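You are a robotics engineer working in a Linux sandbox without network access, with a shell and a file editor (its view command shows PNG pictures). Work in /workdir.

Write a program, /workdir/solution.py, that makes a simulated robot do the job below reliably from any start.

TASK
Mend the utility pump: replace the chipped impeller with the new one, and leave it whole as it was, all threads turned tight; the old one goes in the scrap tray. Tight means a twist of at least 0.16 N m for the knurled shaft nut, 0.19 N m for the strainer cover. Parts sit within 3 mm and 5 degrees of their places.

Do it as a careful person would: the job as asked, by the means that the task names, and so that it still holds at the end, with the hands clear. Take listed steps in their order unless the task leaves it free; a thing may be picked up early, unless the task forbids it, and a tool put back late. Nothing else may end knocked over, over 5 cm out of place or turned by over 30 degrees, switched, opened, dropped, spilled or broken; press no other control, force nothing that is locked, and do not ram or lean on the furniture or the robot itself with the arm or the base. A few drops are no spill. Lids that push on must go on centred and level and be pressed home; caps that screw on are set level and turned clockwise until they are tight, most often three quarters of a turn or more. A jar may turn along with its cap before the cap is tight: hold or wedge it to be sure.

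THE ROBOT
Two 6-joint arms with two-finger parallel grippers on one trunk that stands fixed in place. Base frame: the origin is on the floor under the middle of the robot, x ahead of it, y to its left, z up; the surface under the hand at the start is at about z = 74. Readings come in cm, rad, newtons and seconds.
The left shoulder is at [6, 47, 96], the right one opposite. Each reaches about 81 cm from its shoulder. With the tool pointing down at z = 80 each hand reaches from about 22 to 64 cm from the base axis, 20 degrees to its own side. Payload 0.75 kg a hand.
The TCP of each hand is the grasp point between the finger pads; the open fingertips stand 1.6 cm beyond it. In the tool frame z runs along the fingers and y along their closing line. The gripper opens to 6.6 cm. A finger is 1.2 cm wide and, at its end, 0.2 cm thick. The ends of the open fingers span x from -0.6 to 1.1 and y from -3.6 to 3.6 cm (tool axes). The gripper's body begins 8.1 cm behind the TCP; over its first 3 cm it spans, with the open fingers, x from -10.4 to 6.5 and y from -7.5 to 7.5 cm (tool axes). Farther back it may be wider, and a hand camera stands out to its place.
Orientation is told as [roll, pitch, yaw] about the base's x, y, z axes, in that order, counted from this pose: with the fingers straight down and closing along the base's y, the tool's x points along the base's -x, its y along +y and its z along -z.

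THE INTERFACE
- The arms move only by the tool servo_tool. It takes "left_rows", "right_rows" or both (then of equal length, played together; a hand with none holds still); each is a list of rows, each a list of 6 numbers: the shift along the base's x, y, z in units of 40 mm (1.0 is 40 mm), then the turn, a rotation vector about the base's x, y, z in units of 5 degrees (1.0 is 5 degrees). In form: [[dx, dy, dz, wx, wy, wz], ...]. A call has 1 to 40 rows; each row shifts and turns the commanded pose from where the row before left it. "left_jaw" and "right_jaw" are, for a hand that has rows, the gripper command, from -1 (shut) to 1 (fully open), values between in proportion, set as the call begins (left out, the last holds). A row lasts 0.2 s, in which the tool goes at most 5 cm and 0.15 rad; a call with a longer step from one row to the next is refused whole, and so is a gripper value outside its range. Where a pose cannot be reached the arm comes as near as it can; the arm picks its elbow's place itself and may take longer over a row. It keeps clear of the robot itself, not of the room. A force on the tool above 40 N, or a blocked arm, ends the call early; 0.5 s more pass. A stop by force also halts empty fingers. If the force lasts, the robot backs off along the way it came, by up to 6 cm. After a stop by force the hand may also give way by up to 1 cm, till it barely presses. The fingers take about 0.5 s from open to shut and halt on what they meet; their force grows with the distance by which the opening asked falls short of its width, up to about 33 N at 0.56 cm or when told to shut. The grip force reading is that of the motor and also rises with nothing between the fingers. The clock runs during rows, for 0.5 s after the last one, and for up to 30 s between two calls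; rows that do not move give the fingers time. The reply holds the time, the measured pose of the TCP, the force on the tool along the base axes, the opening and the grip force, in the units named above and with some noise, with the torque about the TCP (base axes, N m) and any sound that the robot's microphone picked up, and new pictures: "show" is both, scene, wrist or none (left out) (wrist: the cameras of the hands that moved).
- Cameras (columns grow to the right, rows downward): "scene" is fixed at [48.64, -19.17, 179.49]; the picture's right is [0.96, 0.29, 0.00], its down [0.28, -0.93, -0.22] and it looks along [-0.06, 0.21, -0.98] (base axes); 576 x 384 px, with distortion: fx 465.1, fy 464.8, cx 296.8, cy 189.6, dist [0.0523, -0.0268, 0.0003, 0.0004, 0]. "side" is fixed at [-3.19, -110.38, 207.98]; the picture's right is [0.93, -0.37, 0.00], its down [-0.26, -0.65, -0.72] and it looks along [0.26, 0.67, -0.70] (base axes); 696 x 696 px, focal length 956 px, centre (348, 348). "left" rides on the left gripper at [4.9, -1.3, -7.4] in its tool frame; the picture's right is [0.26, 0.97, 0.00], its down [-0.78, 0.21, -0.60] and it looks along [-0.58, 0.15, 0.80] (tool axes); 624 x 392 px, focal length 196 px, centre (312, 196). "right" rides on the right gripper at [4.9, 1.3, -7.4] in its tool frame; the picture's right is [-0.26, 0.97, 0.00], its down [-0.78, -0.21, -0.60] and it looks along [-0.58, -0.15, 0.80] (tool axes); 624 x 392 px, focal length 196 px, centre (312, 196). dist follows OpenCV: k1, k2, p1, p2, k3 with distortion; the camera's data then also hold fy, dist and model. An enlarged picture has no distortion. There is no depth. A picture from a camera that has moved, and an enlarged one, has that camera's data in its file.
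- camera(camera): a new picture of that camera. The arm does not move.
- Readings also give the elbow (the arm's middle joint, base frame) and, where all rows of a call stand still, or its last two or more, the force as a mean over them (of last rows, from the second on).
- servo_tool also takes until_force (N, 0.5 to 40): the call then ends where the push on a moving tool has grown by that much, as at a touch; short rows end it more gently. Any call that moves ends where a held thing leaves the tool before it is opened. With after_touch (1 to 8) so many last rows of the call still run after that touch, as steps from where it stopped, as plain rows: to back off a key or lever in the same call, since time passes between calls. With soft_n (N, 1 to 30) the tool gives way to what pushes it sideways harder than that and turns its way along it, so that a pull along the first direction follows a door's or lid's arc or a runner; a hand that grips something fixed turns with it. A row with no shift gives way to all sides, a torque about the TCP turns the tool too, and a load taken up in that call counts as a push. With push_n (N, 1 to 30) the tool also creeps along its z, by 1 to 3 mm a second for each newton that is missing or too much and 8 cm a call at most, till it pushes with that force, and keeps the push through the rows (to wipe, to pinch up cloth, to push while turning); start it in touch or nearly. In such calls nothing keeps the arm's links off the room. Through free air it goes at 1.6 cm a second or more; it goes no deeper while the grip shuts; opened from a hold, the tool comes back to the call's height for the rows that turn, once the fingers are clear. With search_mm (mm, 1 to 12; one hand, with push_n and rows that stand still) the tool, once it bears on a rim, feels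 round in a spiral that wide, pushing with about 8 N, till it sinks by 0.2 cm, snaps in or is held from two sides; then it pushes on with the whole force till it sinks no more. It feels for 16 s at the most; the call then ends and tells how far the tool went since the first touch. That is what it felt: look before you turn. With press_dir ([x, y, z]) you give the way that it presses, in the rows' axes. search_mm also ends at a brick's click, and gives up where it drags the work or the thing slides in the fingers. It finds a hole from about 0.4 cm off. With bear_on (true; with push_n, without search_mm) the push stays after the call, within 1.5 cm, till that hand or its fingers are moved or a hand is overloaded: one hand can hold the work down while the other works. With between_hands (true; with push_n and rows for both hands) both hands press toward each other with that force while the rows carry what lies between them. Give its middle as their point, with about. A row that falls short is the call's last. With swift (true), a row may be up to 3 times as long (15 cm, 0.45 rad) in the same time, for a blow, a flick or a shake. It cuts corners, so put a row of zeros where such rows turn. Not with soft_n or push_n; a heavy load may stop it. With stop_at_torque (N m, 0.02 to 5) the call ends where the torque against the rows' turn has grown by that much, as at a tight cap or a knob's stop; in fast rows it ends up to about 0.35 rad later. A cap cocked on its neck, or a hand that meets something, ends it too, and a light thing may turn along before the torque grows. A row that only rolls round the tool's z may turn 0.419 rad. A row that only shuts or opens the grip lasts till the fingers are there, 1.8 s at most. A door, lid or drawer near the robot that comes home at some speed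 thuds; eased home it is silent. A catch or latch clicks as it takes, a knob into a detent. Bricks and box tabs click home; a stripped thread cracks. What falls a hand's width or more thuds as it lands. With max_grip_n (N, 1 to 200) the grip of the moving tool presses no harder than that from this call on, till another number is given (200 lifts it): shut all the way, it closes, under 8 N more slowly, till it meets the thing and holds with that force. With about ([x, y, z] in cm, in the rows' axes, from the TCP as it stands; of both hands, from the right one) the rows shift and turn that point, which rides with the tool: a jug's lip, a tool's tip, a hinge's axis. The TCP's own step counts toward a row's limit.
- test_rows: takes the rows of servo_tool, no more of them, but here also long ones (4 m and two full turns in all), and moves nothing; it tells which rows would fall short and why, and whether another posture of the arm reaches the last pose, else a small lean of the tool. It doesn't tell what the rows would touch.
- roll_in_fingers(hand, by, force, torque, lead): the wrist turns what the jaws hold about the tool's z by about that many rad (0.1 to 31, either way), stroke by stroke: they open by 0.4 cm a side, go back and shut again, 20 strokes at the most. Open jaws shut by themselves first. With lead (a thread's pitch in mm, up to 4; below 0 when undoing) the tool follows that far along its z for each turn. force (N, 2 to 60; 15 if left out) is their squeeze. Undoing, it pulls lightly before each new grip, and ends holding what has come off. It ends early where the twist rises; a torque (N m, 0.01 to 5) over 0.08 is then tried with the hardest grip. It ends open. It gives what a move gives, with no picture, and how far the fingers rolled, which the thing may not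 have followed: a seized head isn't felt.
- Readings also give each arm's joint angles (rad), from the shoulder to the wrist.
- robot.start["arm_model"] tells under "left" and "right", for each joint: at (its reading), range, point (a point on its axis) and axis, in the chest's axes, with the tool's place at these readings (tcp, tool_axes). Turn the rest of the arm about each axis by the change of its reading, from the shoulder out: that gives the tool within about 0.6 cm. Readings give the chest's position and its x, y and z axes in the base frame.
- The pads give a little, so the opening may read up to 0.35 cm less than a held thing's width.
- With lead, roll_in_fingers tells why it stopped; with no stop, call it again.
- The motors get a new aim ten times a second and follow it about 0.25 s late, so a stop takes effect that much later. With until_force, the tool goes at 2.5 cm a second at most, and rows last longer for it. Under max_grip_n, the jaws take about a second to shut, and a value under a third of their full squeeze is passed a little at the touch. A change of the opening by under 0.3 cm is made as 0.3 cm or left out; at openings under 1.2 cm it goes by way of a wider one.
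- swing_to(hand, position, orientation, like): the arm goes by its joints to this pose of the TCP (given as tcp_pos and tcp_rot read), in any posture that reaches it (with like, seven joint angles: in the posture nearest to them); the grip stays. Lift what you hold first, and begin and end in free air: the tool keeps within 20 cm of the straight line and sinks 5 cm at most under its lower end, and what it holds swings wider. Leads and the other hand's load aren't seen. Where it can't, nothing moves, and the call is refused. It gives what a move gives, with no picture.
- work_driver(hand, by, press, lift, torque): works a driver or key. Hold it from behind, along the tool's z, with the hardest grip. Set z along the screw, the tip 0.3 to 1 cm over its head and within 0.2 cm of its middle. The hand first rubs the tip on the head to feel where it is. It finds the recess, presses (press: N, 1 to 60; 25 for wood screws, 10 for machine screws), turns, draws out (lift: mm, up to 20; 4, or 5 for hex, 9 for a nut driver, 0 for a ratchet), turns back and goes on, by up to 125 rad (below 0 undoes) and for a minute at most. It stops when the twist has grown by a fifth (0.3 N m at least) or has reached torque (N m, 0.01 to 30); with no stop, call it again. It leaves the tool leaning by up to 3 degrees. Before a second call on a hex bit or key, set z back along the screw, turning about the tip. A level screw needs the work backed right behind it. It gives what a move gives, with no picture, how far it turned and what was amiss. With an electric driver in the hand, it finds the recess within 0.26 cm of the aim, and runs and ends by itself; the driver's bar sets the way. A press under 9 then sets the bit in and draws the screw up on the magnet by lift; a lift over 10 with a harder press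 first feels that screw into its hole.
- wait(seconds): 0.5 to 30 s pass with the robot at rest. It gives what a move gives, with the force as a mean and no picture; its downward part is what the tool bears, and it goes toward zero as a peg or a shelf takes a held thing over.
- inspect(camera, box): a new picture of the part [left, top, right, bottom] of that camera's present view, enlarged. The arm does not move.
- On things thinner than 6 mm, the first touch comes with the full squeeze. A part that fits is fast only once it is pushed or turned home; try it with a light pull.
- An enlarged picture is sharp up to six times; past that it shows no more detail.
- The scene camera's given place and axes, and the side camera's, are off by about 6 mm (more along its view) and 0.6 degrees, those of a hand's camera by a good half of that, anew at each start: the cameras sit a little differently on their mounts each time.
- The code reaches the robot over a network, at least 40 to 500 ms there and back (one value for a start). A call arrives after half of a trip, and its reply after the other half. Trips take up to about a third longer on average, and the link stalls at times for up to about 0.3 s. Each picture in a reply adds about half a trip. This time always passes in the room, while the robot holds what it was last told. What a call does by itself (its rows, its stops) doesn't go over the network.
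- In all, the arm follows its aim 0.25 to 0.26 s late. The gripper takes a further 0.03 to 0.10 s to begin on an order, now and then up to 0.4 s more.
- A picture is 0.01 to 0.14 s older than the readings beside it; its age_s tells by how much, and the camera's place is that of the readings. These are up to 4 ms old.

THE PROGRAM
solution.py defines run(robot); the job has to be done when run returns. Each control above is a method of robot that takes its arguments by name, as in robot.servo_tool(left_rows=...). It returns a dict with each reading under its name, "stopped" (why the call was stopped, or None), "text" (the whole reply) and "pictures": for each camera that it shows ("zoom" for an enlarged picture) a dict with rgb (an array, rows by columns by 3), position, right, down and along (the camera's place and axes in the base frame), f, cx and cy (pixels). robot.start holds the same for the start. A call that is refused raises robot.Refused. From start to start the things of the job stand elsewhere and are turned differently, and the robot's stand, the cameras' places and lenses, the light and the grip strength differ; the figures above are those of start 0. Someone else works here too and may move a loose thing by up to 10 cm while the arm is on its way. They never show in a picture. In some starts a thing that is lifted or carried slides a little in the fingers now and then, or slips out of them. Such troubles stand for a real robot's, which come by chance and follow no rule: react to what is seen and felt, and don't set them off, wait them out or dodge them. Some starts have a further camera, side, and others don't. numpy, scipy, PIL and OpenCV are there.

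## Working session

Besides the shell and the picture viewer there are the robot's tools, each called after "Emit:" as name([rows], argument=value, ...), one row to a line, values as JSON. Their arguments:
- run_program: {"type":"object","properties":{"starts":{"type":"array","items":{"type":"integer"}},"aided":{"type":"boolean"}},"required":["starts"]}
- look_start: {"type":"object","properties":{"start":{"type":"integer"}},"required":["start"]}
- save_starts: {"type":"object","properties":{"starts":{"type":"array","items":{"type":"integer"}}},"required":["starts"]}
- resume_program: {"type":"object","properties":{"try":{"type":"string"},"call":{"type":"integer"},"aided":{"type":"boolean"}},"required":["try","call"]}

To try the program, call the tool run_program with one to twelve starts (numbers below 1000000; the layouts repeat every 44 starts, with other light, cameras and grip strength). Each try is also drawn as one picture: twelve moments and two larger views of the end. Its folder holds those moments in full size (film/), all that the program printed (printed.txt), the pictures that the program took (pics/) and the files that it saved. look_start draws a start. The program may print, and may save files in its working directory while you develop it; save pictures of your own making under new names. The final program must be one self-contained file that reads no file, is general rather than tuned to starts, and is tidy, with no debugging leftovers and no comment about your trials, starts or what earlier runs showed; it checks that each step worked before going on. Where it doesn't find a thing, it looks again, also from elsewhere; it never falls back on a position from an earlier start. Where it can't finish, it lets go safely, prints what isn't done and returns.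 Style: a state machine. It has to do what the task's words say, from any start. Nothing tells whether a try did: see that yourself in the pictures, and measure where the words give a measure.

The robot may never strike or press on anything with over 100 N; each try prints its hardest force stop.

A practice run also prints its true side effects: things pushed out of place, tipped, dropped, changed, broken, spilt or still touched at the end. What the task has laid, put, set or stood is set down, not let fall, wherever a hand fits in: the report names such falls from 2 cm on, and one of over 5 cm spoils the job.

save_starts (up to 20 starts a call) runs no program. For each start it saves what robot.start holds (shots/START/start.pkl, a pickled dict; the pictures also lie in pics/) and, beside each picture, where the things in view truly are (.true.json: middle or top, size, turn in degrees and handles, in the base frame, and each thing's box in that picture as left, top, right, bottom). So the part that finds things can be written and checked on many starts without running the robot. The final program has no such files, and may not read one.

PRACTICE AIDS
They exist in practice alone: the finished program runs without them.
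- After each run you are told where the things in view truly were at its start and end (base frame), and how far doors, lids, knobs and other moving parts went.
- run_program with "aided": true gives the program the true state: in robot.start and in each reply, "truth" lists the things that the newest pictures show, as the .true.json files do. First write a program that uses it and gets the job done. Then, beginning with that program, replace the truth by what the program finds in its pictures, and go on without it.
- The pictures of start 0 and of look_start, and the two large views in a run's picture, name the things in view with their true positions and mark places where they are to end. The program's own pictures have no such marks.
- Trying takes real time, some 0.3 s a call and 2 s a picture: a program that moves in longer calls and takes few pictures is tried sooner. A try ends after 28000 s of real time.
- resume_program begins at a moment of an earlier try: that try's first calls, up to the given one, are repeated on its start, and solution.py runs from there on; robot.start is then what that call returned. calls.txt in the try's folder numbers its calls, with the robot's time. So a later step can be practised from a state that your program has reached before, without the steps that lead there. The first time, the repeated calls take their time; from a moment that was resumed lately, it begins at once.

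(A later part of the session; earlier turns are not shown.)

View /workdir/m.png

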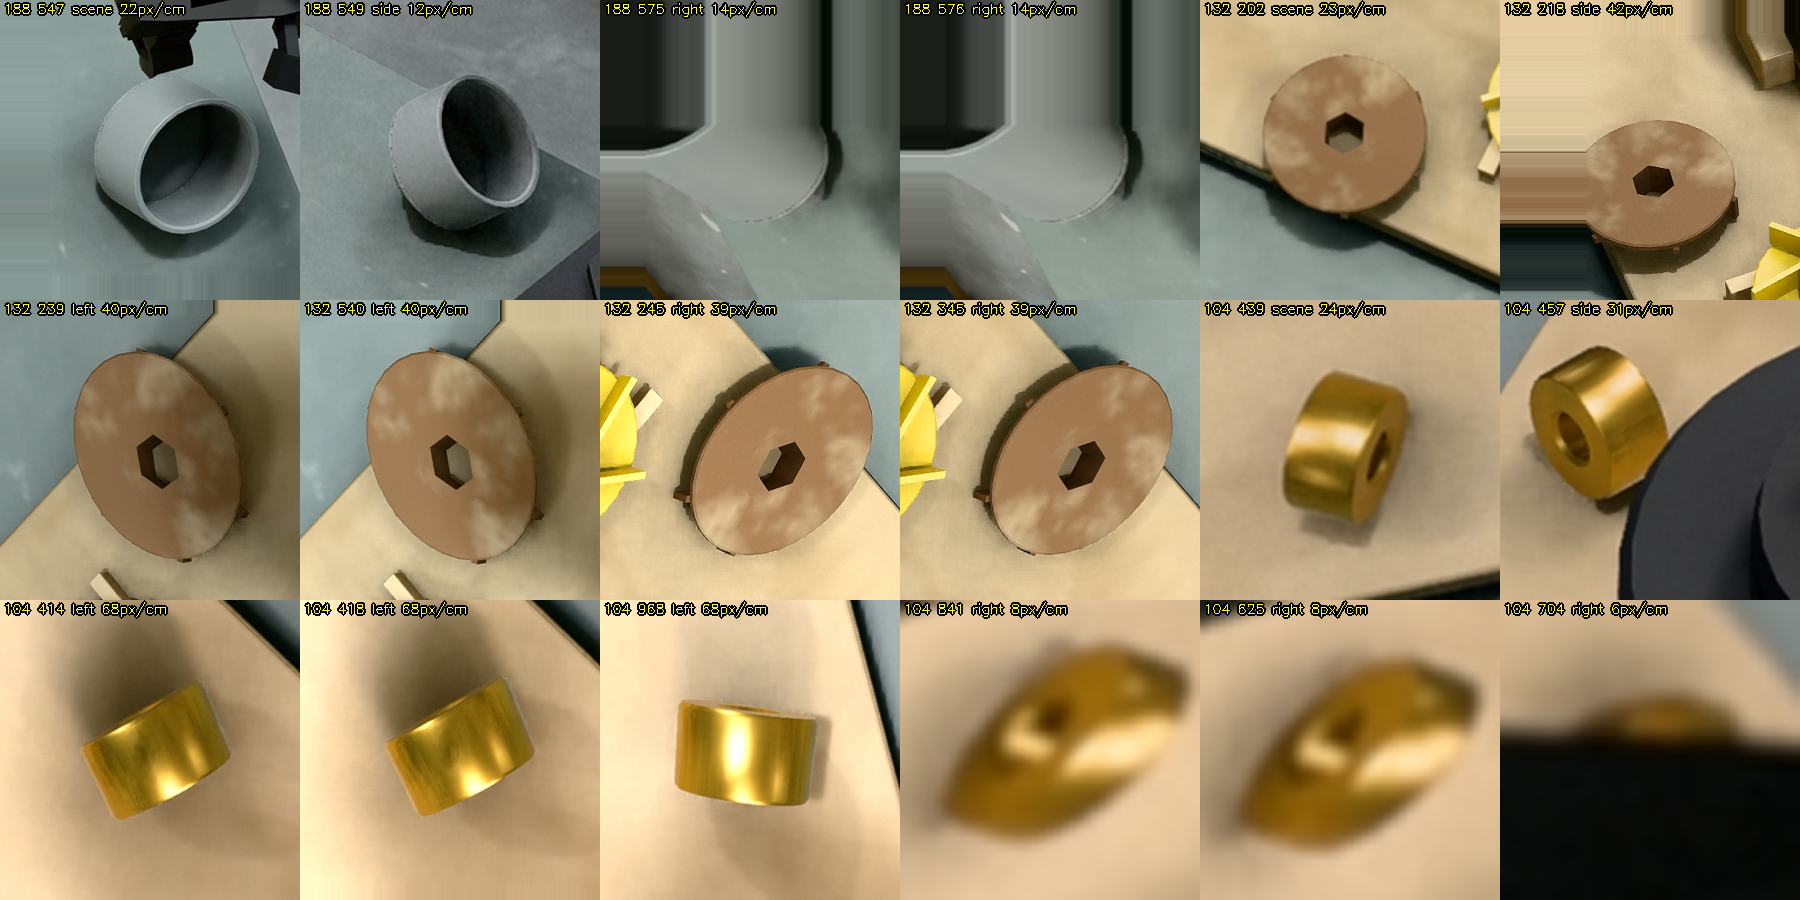

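```bash
cd /workdir; wc -l src/*.py dev/dbg.py; cat dev/mk.sh
```

```text
   76 src/a_geom.py
  217 src/b_view.py
  265 src/c_shapes.py
  366 src/e_hand.py
  321 src/f_bench.py
  421 src/g_job.py
  131 dev/dbg.py
 1797 total
#!/bin/bash
# mk.sh ["python settings"]
cd /workdir; cat src/*.py dev/dbg.py > solution.py; echo "$1" >> solution.py; python3 -m py_compile solution.py && python3 -m pyflakes solution.py 2>/dev/null
```

```bash
cd /workdir; cat src/a_geom.py src/b_view.py
```

```text
import itertools
import re
from collections import Counter
from dataclasses import dataclass

import cv2
import numpy as np
from scipy.spatial.transform import Rotation

UP = np.array([0.0, 0.0, 1.0])
DOWN = np.diag([-1.0, 1.0, -1.0])           # tool axes with the fingers straight down
DEG = np.pi / 180


# ---------------------------------------------------------------- geometry

def turn(vector):
    return Rotation.from_rotvec(vector).as_matrix()


def spin(angle):
    return turn(UP * angle)


def rotvec(R):
    return Rotation.from_matrix(R).as_rotvec()


def unit(v):
    return v / np.linalg.norm(v, axis=-1, keepdims=True)


def size(v):
    return float(np.linalg.norm(v))


def wrap(angle, period=2 * np.pi):
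    return (angle + period / 2) % period - period / 2


def swing(a, b):
    """The rotation vector that takes direction a to direction b by the shortest way."""
    axis = np.cross(a, b)
    return axis / max(size(axis), 1e-12) * np.arctan2(size(axis), a @ b)


class Pose:
    """A place p and axes R; a @ b chains poses, pose(points) maps points."""

    def __init__(self, p=(0, 0, 0), R=np.eye(3)):
        self.p, self.R = np.array(p, float), np.array(R, float)

    def __matmul__(self, other):
        return Pose(self(other.p), self.R @ other.R)

    def __call__(self, points):
        return np.asarray(points, float) @ self.R.T + self.p

    def inv(self):
        return Pose(-self.R.T @ self.p, self.R.T)

    def moved(self, shift=(0, 0, 0), rotation=(0, 0, 0), pivot=None):
        Q = turn(np.array(rotation, float))
        pivot = self.p if pivot is None else pivot
        return Pose(pivot + Q @ (self.p - pivot) + shift, Q @ self.R)

    def raised(self, dz):
        return self.moved(UP * dz)

    @property
    def yaw(self):
        return float(np.arctan2(self.R[1, 0] - self.R[0, 1], self.R[0, 0] + self.R[1, 1]))

    @property
    def tilt(self):
        return float(np.arccos(np.clip(self.R[2, 2], -1, 1)))


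# ---------------------------------------------------------------- pictures and edge fitting

def level_grid(centre, half, step):
    s = np.arange(-half, half + step / 2, step)
    return np.stack(np.broadcast_arrays(s[:, None], s[None, :], 0.0), -1) + centre


class View:
    """A picture, its lens and the pose of its camera (x right, y down, z along)."""

    def __init__(self, picture, pose=None):
        self.rgb = np.asarray(picture["rgb"], np.float32)
        self.height, self.width = self.rgb.shape[:2]
        self.f = np.array([picture["f"], picture.get("fy", picture["f"])])
        self.centre = np.array([picture["cx"], picture["cy"]])
        self.dist = picture.get("dist")
        axes = np.array([picture["right"], picture["down"], picture["along"]]).T
        self.pose = pose or Pose(picture["position"], turn(rotvec(axes)))
        self.clear = np.zeros((self.height, self.width), np.uint8)
        self.clear[3:-3, 3:-3] = 1
        self.cache = {}

    def distort(self, xy):
        if self.dist is None:
            return xy
        k1, k2, p1, p2, k3 = self.dist
        x, y = xy[..., 0], xy[..., 1]
        r2 = np.minimum(x * x + y * y, 2.0)
        k = 1 + r2 * (k1 + r2 * (k2 + r2 * k3))
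        return np.stack([x * k + 2 * p1 * x * y + p2 * (r2 + 2 * x * x),
                         y * k + 2 * p2 * x * y + p1 * (r2 + 2 * y * y)], -1)

    def pixels(self, points):
        q = (np.asarray(points) - self.pose.p) @ self.pose.R
        return self.distort(q[..., :2] / np.maximum(q[..., 2:], 0.05)) * self.f + self.centre

    def on_plane(self, point, z):
        """Where the line of sight through a point meets the level plane at height z."""
        ray = point - self.pose.p
        return self.pose.p + ray * (z - self.pose.p[2]) / ray[2]

    def hide(self, points):
        """Marks what lies behind the hull of these points as out of sight."""
        hull = cv2.convexHull(np.clip(self.pixels(points), -2e4, 2e4).astype(np.int32))
        cv2.fillConvexPoly(self.clear, hull, 0)

    def shows(self, u):
        column, row = np.moveaxis(np.clip(u, 0, [self.width - 1, self.height - 1]).astype(int), -1, 0)
        return self.clear[row, column] > 0

    def scale(self, point):
        """Pixels to a cm at this point."""
        return self.f[0] / max((point - self.pose.p) @ self.pose.R[:, 2], 1.0)

    def channel(self, name, blur=0.7):
        if (name, blur) not in self.cache:
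            rgb = cv2.GaussianBlur(self.rgb, (0, 0), blur)
            r, g, b = np.moveaxis(rgb, 2, 0)
            total = r + g + b
            self.cache[name, blur] = {
                "light": lambda: total / 3,
                "shade": lambda: np.log(total / 3 + 20),
                "colour": lambda: np.log(rgb + 25),
                "warm": lambda: (r - b) / (total + 90),
                "yellow": lambda: ((r + g) / 2 - b) / ((r + g) / 2 + 20),
                "red": lambda: (r - np.maximum(g, b)) / (r + 30),
            }[name]()
        return self.cache[name, blur]

    def sample(self, name, u, blur=0.7):
        channel = self.channel(name, blur)
        at = np.clip(u - 0.5, -1, 1e4).astype(np.float32).reshape(-1, u.shape[-2], 2)
        values = [cv2.remap(channel, rows, None, cv2.INTER_LINEAR, borderMode=cv2.BORDER_REPLICATE)
                  for rows in np.array_split(at, len(at) // 30000 + 1)]
        return np.concatenate(values).reshape(u.shape[:-1] + channel.shape[2:])

    def top_down(self, name, centre, half, step):
        """The channel on a level square round centre: its values, and which of them are in view."""
        u = self.pixels(level_grid(centre, half, step))
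        blur = max(0.5, round(0.4 * step * self.scale(centre), 1))
        return self.sample(name, u, blur), self.shows(u)


class Edges:
    """Points on a thing's edges, in its own frame. Seen from above, the thing lies left of the tangents.

    sign is +1 where the channel is higher on the thing than beside it, -1 where lower, 0 for any change of colour.
    least is the smallest step in the channel that counts; lit leaves out edges that border on something dark.
    """

    def __init__(self, points, tangents, channel="colour", sign=0, least=0.05, lit=False):
        self.points, self.tangents = points, tangents
        self.channel, self.sign, self.least, self.lit = channel, sign, least, lit

    def contrast(self, step):
        return step * self.sign if self.sign else np.linalg.norm(step, axis=-1)


def line(a, b, n):
    a, b = np.array(a, float), np.array(b, float)
    return a + (b - a) * ((np.arange(n) + 0.5) / n)[:, None], np.tile(unit(b - a), (n, 1))


def arc(radius, z, n, middle=0.0, half=np.pi, centre=(0, 0)):
    a = middle + half * (2 * (np.arange(n) + 0.5) / n - 1)
    outward = np.c_[np.cos(a), np.sin(a), np.zeros(n)]
    return radius * outward + [*centre, z], np.cross(UP, outward)


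def joined(parts):
    return tuple(np.concatenate(column) for column in zip(*parts))


def all_round(n, *parts):
    """Edges repeated n times round the z axis."""
    points, tangents = joined(parts)
    return joined([(points @ Q.T, tangents @ Q.T) for Q in turn(np.outer(np.arange(n) * 2 * np.pi / n, UP))])


def project_edges(view, points, tangents):
    """Edge points in the picture, with the picture's outward normals."""
    u = view.pixels(points)
    t = view.pixels(points + 0.01 * tangents) - u
    return u, np.stack([-t[..., 1], t[..., 0]], -1) / (np.linalg.norm(t, axis=-1, keepdims=True) + 1e-9)


def well_lit(view, *places):
    dark = 0.27 * np.percentile(view.channel("light")[::4, ::4], 85)
    return np.min([view.sample("light", u) for u in places], axis=0) > dark


def match_edges(view, edges, pose, reach, grain=1.0):
    """Searches across each edge point for the step in the picture: which were found, where, and the normals."""
    u, n = project_edges(view, pose(edges.points), edges.tangents @ pose.R.T)
    s = grain * np.arange(-reach - 1.5, reach + 1.51, 0.5)
    side = grain * np.c_[-n[:, 1], n[:, 0]]
    profile = sum(view.sample(edges.channel, u[:, None] + s[:, None] * n[:, None] + o * side[:, None], 0.7 * grain)
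                  for o in (-1, 0, 1)) / 3
    step, s = edges.contrast(profile[:, :-4] - profile[:, 4:]), s[2:-2]
    k = (step * (1 - 0.4 * (s / s[-1]) ** 2)).argmax(1)
    rows = np.arange(len(u))
    for _ in range(2):
        k = np.clip(k, 1, len(s) - 2)
        k = k - 1 + np.stack([step[rows, k + i] for i in (-1, 0, 1)]).argmax(0)
    found = (k > 0) & (k < len(s) - 1)
    k = np.clip(k, 1, len(s) - 2)
    a, b, c = (step[rows, k + i] for i in (-1, 0, 1))
    at = u + n * (s[k] + grain * np.clip(0.25 * (a - c) / (a - 2 * b + c - 1e-9), -0.5, 0.5))[:, None]
    found &= (b > edges.least) & view.shows(at)
    if edges.lit:
        found &= well_lit(view, at + 3 * n, at - 3 * n)
    return found, at, n


def best_poses(view, shape, guess, shifts, turns, gap, pivot=None, keep=1):
    """Of all these shifts and turns of a guess, those that best lay the thing's edges on steps gap pixels wide."""
    turned = [guess.moved(rotation=w, pivot=pivot) for w in turns]
    shifts = np.array(shifts, float)[:, None, None]
    score = 0.0
    for edges in shape(guess.inv()(view.pose.p)):
        points = shifts + np.array([T(edges.points) for T in turned])
        u, n = project_edges(view, points, np.array([edges.tangents @ T.R.T for T in turned]))
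        inner, outer = u - gap * n, u + gap * n
        step = edges.contrast(view.sample(edges.channel, inner, gap / 2) - view.sample(edges.channel, outer, gap / 2))
        usable = view.shows(u) & (well_lit(view, inner, outer) if edges.lit else True)
        score = score + (np.tanh(step / (4 * edges.least)) * usable).sum(-1)
    best = np.unravel_index(np.argsort(-score, axis=None)[:keep], score.shape)
    return [turned[j].moved(shifts[i, 0, 0]) for i, j in zip(*best)]


def lattice(half, step, *axes):
    """All sums of multiples of step along the axes, up to half each way."""
    s = step * np.arange(-round(half / step), round(half / step) + 1)
    return np.array(list(itertools.product(s, repeat=len(axes)))) @ np.array(axes, float)


class Fit:
    """A fitted pose, how many of each group's edge points agree with it or are in sight, and its standard errors."""

    def __init__(self, pose, agree, seen, errors):
        self.pose, self.agree, self.seen, self.errors = pose, np.array(agree), np.array(seen), errors
        self.count = int(self.agree.sum())
        self.share = self.count / max(self.seen.sum(), 1)


def fit_edges(view, shape, pose, sigma, reaches, prior=None, pivot=None, noise=0.5, grain=1.0):
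    """Moves a rigid thing until its edges lie on those in the picture.

    shape(eye) gives the edges as seen from that point of the thing's frame. sigma holds how far the
    pose may differ from the prior in x, y, z (cm) and about x, y, z (rad), turning about pivot.
    reaches and noise count in units of grain pixels.
    """
    prior = prior or pose
    pivot = prior.p if pivot is None else pivot
    anchor = prior.inv()(pivot)
    stiffness = np.diag(1 / np.square(sigma))
    for reach in reaches:
        groups = shape(pose.inv()(view.pose.p))
        matches = [match_edges(view, edges, pose, reach, grain) for edges in groups]
        points, at, n = joined([(e.points[f], a[f], m[f]) for e, (f, a, m) in zip(groups, matches)])
        width = grain * max(noise, reach / 4)
        for _ in range(5):
            P, centre = pose(points), pose(anchor)
            u = view.pixels(P)
            miss = ((at - u) * n).sum(1)
            slope = np.stack([((view.pixels(P + 0.01 * e) - u) * n).sum(1) / 0.01 for e in np.eye(3)], 1)
            A = np.c_[slope, np.cross(P - centre, slope)]
            weight = 1 / (1 + (miss / width) ** 2) ** 2 / (2 * width) ** 2
            off = np.r_[centre - pivot, rotvec(pose.R @ prior.R.T)]
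            normal = A.T @ (A * weight[:, None]) + stiffness
            d = np.linalg.solve(normal, A.T @ (weight * miss) - stiffness @ off)
            pose = pose.moved(d[:3], d[3:], centre)
    places = [view.pixels(pose(edges.points)) for edges in groups]
    agree = [np.sum(f & (np.abs(((a - u) * m).sum(1)) < 2 * noise * grain)) for u, (f, a, m) in zip(places, matches)]
    return Fit(pose, agree, [view.shows(u).sum() for u in places], np.sqrt(np.diag(np.linalg.inv(normal))))
```

```bash
cd /workdir; cat src/c_shapes.py
```

```text
# ---------------------------------------------------------------- the things, in cm

TABLE_Z = 74.0
BOARD_Z = 75.4
BOARD_HALF = np.array([11.5, 27.0])
FLANGE = np.array([2.0, 0.0, 11.8])         # the middle of the pump's flange, from the middle of the board's top
FLANGE_RADIUS = 5.49
HEX_TOP, SHAFT_TOP = 2.05, 3.3              # above the flange
TRAY_FLOOR = 0.4
FINGER_TIP = 1.6


def box_outline(eye, half, bottom, top, n, *looks):
    """The outline of a box: the lower edges of the sides that face the eye, the upper edges of the others."""
    corners = half * np.array([[1, -1], [1, 1], [-1, 1], [-1, -1]])
    groups = []
    for a, b in zip(corners, np.roll(corners, -1, 0)):
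        outward = (a + b) / 2
        z = bottom if (eye[:2] - outward) @ outward > 0 else top
        groups.append(Edges(*line([*a, z], [*b, z], n), *looks))
    return groups


def board_shape(eye):
    return box_outline(eye, BOARD_HALF, TABLE_Z - BOARD_Z, 0.0, 50, "warm", 1, 0.012, True)


def tray_shape(eye):
    return box_outline(eye, np.array([6.0, 6.0]), 0.0, 2.6, 20, "red", 1, 0.08)


def pump_shape(eye):
    """The dark flange and its four bright screws."""
    return [Edges(*arc(FLANGE_RADIUS, 0, 96), "shade", -1, 0.12),
            Edges(*all_round(4, arc(0.286, 0.24, 8, centre=(3.352, 3.352))), "shade", 1, 0.1)]


def cover_shape(eye):
    """The ring of slots, where the knob doesn't hide it, and the knob's top."""
    z, a, b, w = 4.35, 2.6, 3.79, 0.12
    points, tangents = all_round(24, line([a + 0.2, -w, z], [b - 0.1, -w, z], 2), line([b, -w, z], [b, w, z], 1),
                                 line([b - 0.1, w, z], [a + 0.2, w, z], 2), line([a, w, z], [a, -w, z], 1))
    past_knob = points + (eye - points) * (6.2 - z) / (eye[2] - z)
    seen = np.hypot(*past_knob[:, :2].T) > 2.1
    return [Edges(points[seen], tangents[seen], "shade", -1, 0.06), Edges(*arc(2.05, 6.2, 36))]


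def nut_shape(eye):
    """The top face, the mouth of the bore and the near side of the foot."""
    return [Edges(*arc(1.085, 1.37, 48)), Edges(*arc(0.513, 1.37, 24)), Edges(*arc(0.432, 1.28, 24)),
            Edges(*arc(1.09, 0.17, 20, np.arctan2(eye[1], eye[0]), 0.8))]


def impeller_shape(eye):
    """The tops of the six vanes, one by one, then the rim, the hub and its hexagonal bore."""
    turns = [spin((12 + 60 * k) * DEG) for k in range(6)]
    vanes = [Edges(*joined([line(Q @ [1.1, y, 1.33], Q @ [2.65, y, 1.33], 7) for y in (-0.784, -0.568)])) for Q in turns]
    return vanes + [Edges(*arc(2.7, 0.33, 60)), Edges(*arc(1.1, 1.48, 30)),
                    Edges(*all_round(6, line([0.28, 0.617, 1.48], [-0.28, 0.617, 1.48], 5)))]


def finger_shape(opening):
    """The outline of both fingertips in the tool's frame, as the hand's camera sees it."""
    def shape(eye):
        groups = []
        for s in (-1, 1):
            near, far = (np.array([x, 0.04 + s * opening / 2, FINGER_TIP]) for x in (0.82, -0.18))
            outer = near + [0, s * 0.15, 0]
            path = [outer + 1.2 * np.array([0.195, s * 0.46, -1]), outer, near, far, far + [-0.33, s * 0.085, -1]][::s]
            sides = [line(a, b, 16) for a, b in zip(path, path[1:]) if size(a - b) > 0.5]
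            groups.append(Edges(*joined(sides), "light", -1, 8))
        return groups
    return shape


def finger_hulls(opening):
    """The corners of a hull round each finger, in the tool's frame."""
    sections = [(FINGER_TIP + 0.05, -0.22, 0.87, 0.02, 0.2), (-4.0, -2.0, 2.1, 0.4, 3.2), (-7.0, -2.8, 2.1, 0.4, 3.8)]
    return [[(x, s * (opening / 2 + y), z) for z, x0, x1, y0, y1 in sections for x in (x0, x1) for y in (y0, y1)]
            for s in (-1, 1)]


@dataclass(eq=False)
class Thread:
    lead: float         # cm a turn
    mouth: float        # height of the part's foot above the flange where the thread begins
    rim: float          # the same where it rests on top instead of entering
    play: float         # how far off the axis it may be and still enter
    twist: float        # N m that count as tight


@dataclass(eq=False)
class Thing:
    """A loose thing. Its frame lies in the middle of its foot."""
    name: str
    shape: object
    radius: float
    height: float
    period: float       # its looks repeat after this turn; 0 for a round thing
    rings: tuple        # radius, half width, height and way (1 round, -1 spokewise) of the edges that give it away
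    channel: str        # where its colour stands out, and at which height
    face: float
    width: float = 0    # the opening that holds it, and the one to come down with
    gape: float = 0
    pinch: float = 0    # the height at which the pads take it, and how far from the tool's axis
    ahead: float = 0
    seat: float = 0     # height of its foot above the flange when it is home
    thread: Thread = None

    def hull(self, pose, margin=0.0):
        return pose(np.concatenate([arc(self.radius + margin, z, 12)[0] for z in (0, min(self.height, self.face + 0.6))]))


IMPELLER_RINGS = (2.7, 0.16, 0.33, 1), (0.66, 0.14, 1.48, 1)
COVER = Thing("strainer cover", cover_shape, 4.2, 6.2, 15 * DEG, ((3.2, 0.6, 4.35, -1),), None, 4.35,
              4.12, 5.8, 5.3, 0.05, 0.0, Thread(0.4, 0.6, 1.0, 0.35, 0.19))
NUT = Thing("shaft nut", nut_shape, 1.13, 1.35, 0, ((1.09, 0.13, 1.35, 1), (0.47, 0.13, 1.35, 1)), "yellow", 0.95,
            2.12, 3.6, 1.0, 0.1, 2.3, Thread(0.125, 3.1, SHAFT_TOP, 0.2, 0.16))
OLD = Thing("chipped impeller", impeller_shape, 2.85, 1.3, 60 * DEG, IMPELLER_RINGS, "red", 0.7, 5.48, 6.6, 0.95, 0.3, 1.0)
NEW = Thing("new impeller", impeller_shape, 2.85, 1.3, 60 * DEG, IMPELLER_RINGS, "yellow", 0.7, 5.48, 6.6, 0.95, 0.3, 1.0)
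TRAY = Thing("scrap tray", tray_shape, 6.5, 2.6, 90 * DEG, (), "red", 1.5)


# ---------------------------------------------------------------- finding things in pictures

def offsets(radius, step):
    """The places of a filter's cells, as complex numbers in cm."""
    s = step * np.arange(-int(radius / step), int(radius / step) + 1)
    return s[:, None] + 1j * s[None, :]


def filtered(values, kernel):
    return cv2.filter2D(values.astype(np.float32), -1, (kernel / np.abs(kernel).sum()).astype(np.float32))


def blob_map(view, thing, centre, half, step):
    """By how much a disc at each place is higher in the thing's channel than nearly all of what lies round it."""
    values, shown = view.top_down(thing.channel, centre + UP * thing.face, half, step)
    radius = thing.radius
    d = offsets(1.9 * radius + 0.6, step)
    around = [filtered(values * shown, np.abs(d - (1.4 * radius + 0.4) * np.exp(1j * a)) < 0.4 * radius)
              for a in np.arange(8) * np.pi / 4]
    return filtered(values * shown, np.abs(d) < 0.85 * radius) - np.maximum(np.sort(around, axis=0)[-2], 0)


def ring_map(view, thing, centre, half, step):
    """How well the edges round each place run like the thing's rings."""
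    scores = []
    for radius, width, z, way in thing.rings:
        values, shown = view.top_down("colour", centre + UP * z, half, step)
        gx, gy = np.gradient(values, step, axis=(0, 1))
        stripes = shown * ((gx + 1j * gy) ** 2).mean(-1) / ((gx * gx + gy * gy).mean(-1) + 0.06)
        d = offsets(radius + width, step)
        ring = way * np.exp(2j * np.angle(d)) * (np.abs(np.abs(d) - radius) < width)
        scores.append((filtered(stripes.real, ring.real) + filtered(stripes.imag, ring.imag)) * 2 / np.pi)
    return (np.min(scores, axis=0) + np.mean(scores, axis=0)) / 2


def likely_places(view, thing, centre, half):
    """Where on the level of centre, and within half cm of it, the thing's foot may stand; the likeliest first."""
    places = []
    cues = [(ring_map, 0.12, 0.2)] * bool(thing.rings) + [(blob_map, max(0.2, thing.radius / 8), 0.04)] * bool(thing.channel)
    for cue, step, least in cues:
        score = cue(view, thing, centre, half + thing.radius, step)
        grid = level_grid(centre, half + thing.radius, step)
        score[np.abs(grid - centre).max(-1) > half] = 0
        for _ in range(3):
            if score.max() > least:
                peak = grid[np.unravel_index(score.argmax(), score.shape)]
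                score[np.linalg.norm(grid - peak, axis=-1) < 1.5 * thing.radius] = 0
                places += [peak] * all(size(peak - place) > 0.5 for place in places)
    return places


def fit_thing(view, thing, guess, doubt, depth=0.5, tilt=2 * DEG):
    """The thing's best fit within about doubt cm of the guess; a poor one is sought again more finely."""
    fit = fit_near(view, thing, guess, doubt, depth, tilt)
    if fit.share < 0.62:
        fit = max(fit, fit_near(view, thing, Pose(fit.pose.p, guess.R), doubt / 2, depth, tilt), key=lambda fit: fit.count)
    return fit


def fit_tilted(view, thing, guess, doubt, depth):
    """The best fit of a thing that may lie tilted any way."""
    tilts = [angle * way for angle, n in ((1e-3, 1), (16 * DEG, 6), (32 * DEG, 10)) for way in arc(1, 0, n)[0]]
    best = None
    for tilt in tilts:
        fit = fit_near(view, thing, guess.moved(rotation=tilt, pivot=guess([0, 0, thing.face])), doubt, depth, 10 * DEG)
        best = fit if best is None or fit.count > best.count else best
        if best.share > 0.75:
            break
    return best


def fit_near(view, thing, guess, doubt, depth, tilt):
    middle = guess([0, 0, thing.face])
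    scale, ray = view.scale(middle), middle - view.pose.p
    step = max(doubt / 7, 0.7 / scale)
    yaws = np.arange(-0.5, 0.5, 1 / 15) * thing.period if thing.period else [0.0]
    shifts = lattice(doubt, step, *view.pose.R.T[:2])[:, None] + lattice(depth, step * size(ray) / thing.radius, unit(ray))
    starts = best_poses(view, thing.shape, guess, shifts.reshape(-1, 3), [guess.R[:, 2] * yaw for yaw in yaws],
                        max(1.5, 0.7 * step * scale), middle, keep=4)
    fits = [fit_edges(view, thing.shape, start, [doubt, doubt, depth, tilt, tilt, 0.3], [7, 5, 3, 2, 2], start, middle,
                      grain=max(1.0, round(scale / 40, 1))) for start in starts]
    return max(fits, key=lambda fit: fit.count)


def is_like(view, thing, fit):
    """Tells things of like shape apart by their colour: the two impellers, and the tray from the board's corner."""
    u = view.pixels(fit.pose(arc(0.67 * thing.radius, 0.4, 40)[0]))
    red, yellow = (view.sample(name, u) for name in ("red", "yellow"))
    if thing.shape is impeller_shape:
        return (np.median(red) < 0.33 * np.median(yellow)) == (thing is NEW)
    return thing is not TRAY or np.percentile(red, 70) > 0.2


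def fit_pump(view, guess, doubt):
    scale = view.scale(guess.p)
    step = max(doubt / 8, 0.7 / scale)
    start, = best_poses(view, pump_shape, guess, lattice(doubt, step, *view.pose.R.T[:2]), [np.zeros(3)], max(1.5, step * scale))
    return fit_edges(view, pump_shape, start, [doubt, doubt, 0.4, 0.3 * DEG, 0.3 * DEG, 3 * DEG], [7, 5, 3, 2, 2], guess)


def find_board(view):
    """The board's fit in a picture of the whole bench."""
    bench = np.array([42.0, 0.0, BOARD_Z]), 70, 1.0
    values, grid = view.top_down("warm", *bench)[0], level_grid(*bench)
    maps = {}
    for yaw in np.arange(-45, 46, 5) * DEG:
        d = offsets(36, 1.0) * np.exp(-1j * yaw)
        out = np.maximum(np.abs(d.real) - BOARD_HALF[0], np.abs(d.imag) - BOARD_HALF[1])
        inner, outer = np.abs(out + 2) < 2, np.abs(out - 2) < 2
        maps[yaw] = filtered(values, inner / inner.sum() - outer / outer.sum())[40:-40, 30:-30]
    yaw = max(maps, key=lambda yaw: maps[yaw].max())
    guess = Pose(grid[40:-40, 30:-30][np.unravel_index(maps[yaw].argmax(), maps[yaw].shape)], spin(yaw))
    return fit_edges(view, board_shape, guess, [3, 3, 0.01, 1e-4, 1e-4, 0.1], [10, 6, 4, 3, 3], noise=1.0)


def fit_board(view, board, pivot, lost):
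    """Where the board seems to be in a hand's view; lost means that the hand's error isn't known yet."""
    sigma = [1.5] * 3 + [4 * DEG] * 3 if lost else [0.6] * 3 + [1.2 * DEG] * 3
    guesses = [board]
    if lost:
        turns = lattice(10 * DEG, 2 * DEG, *np.eye(3))
        guesses = best_poses(view, board_shape, board, [np.zeros(3)], turns, 5, view.pose.p, keep=4)
    fits = [fit_edges(view, board_shape, guess, sigma, [12, 8, 5, 3, 2, 2], board, pivot, 0.35) for guess in guesses]
    return max(fits, key=lambda fit: fit.count)


def nominal_mount(side):
    s = 1 if side == "left" else -1
    axes = [[s * 0.257, 0.9665, 0], [-0.775, s * 0.2055, -0.5975], [-0.577, s * 0.153, 0.802]]
    return Pose([4.86, -s * 1.28, -7.4], turn(rotvec(np.array(axes).T)))


def find_mount(picture, side, opening):
    """The pose of a hand's camera in the tool's frame, from where it sees the fingertips; None if it doesn't."""
    mount = nominal_mount(side)
    view, shape = View(picture, mount), finger_shape(opening)
    k = view.f[0] / 200
    guess, = best_poses(view, shape, Pose(), lattice(1.08, 0.12, *mount.R.T), [np.zeros(3)], 1.5 * k)
    fit = fit_edges(view, shape, guess, [0.4] * 3 + [0.35 * DEG] * 3, [4 * k, 3 * k, 1.5 * k, k, 2], Pose(), mount.p, 0.7)
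    return fit.pose.inv() @ mount if np.all(fit.agree > 0.6 * fit.seen) else None
```

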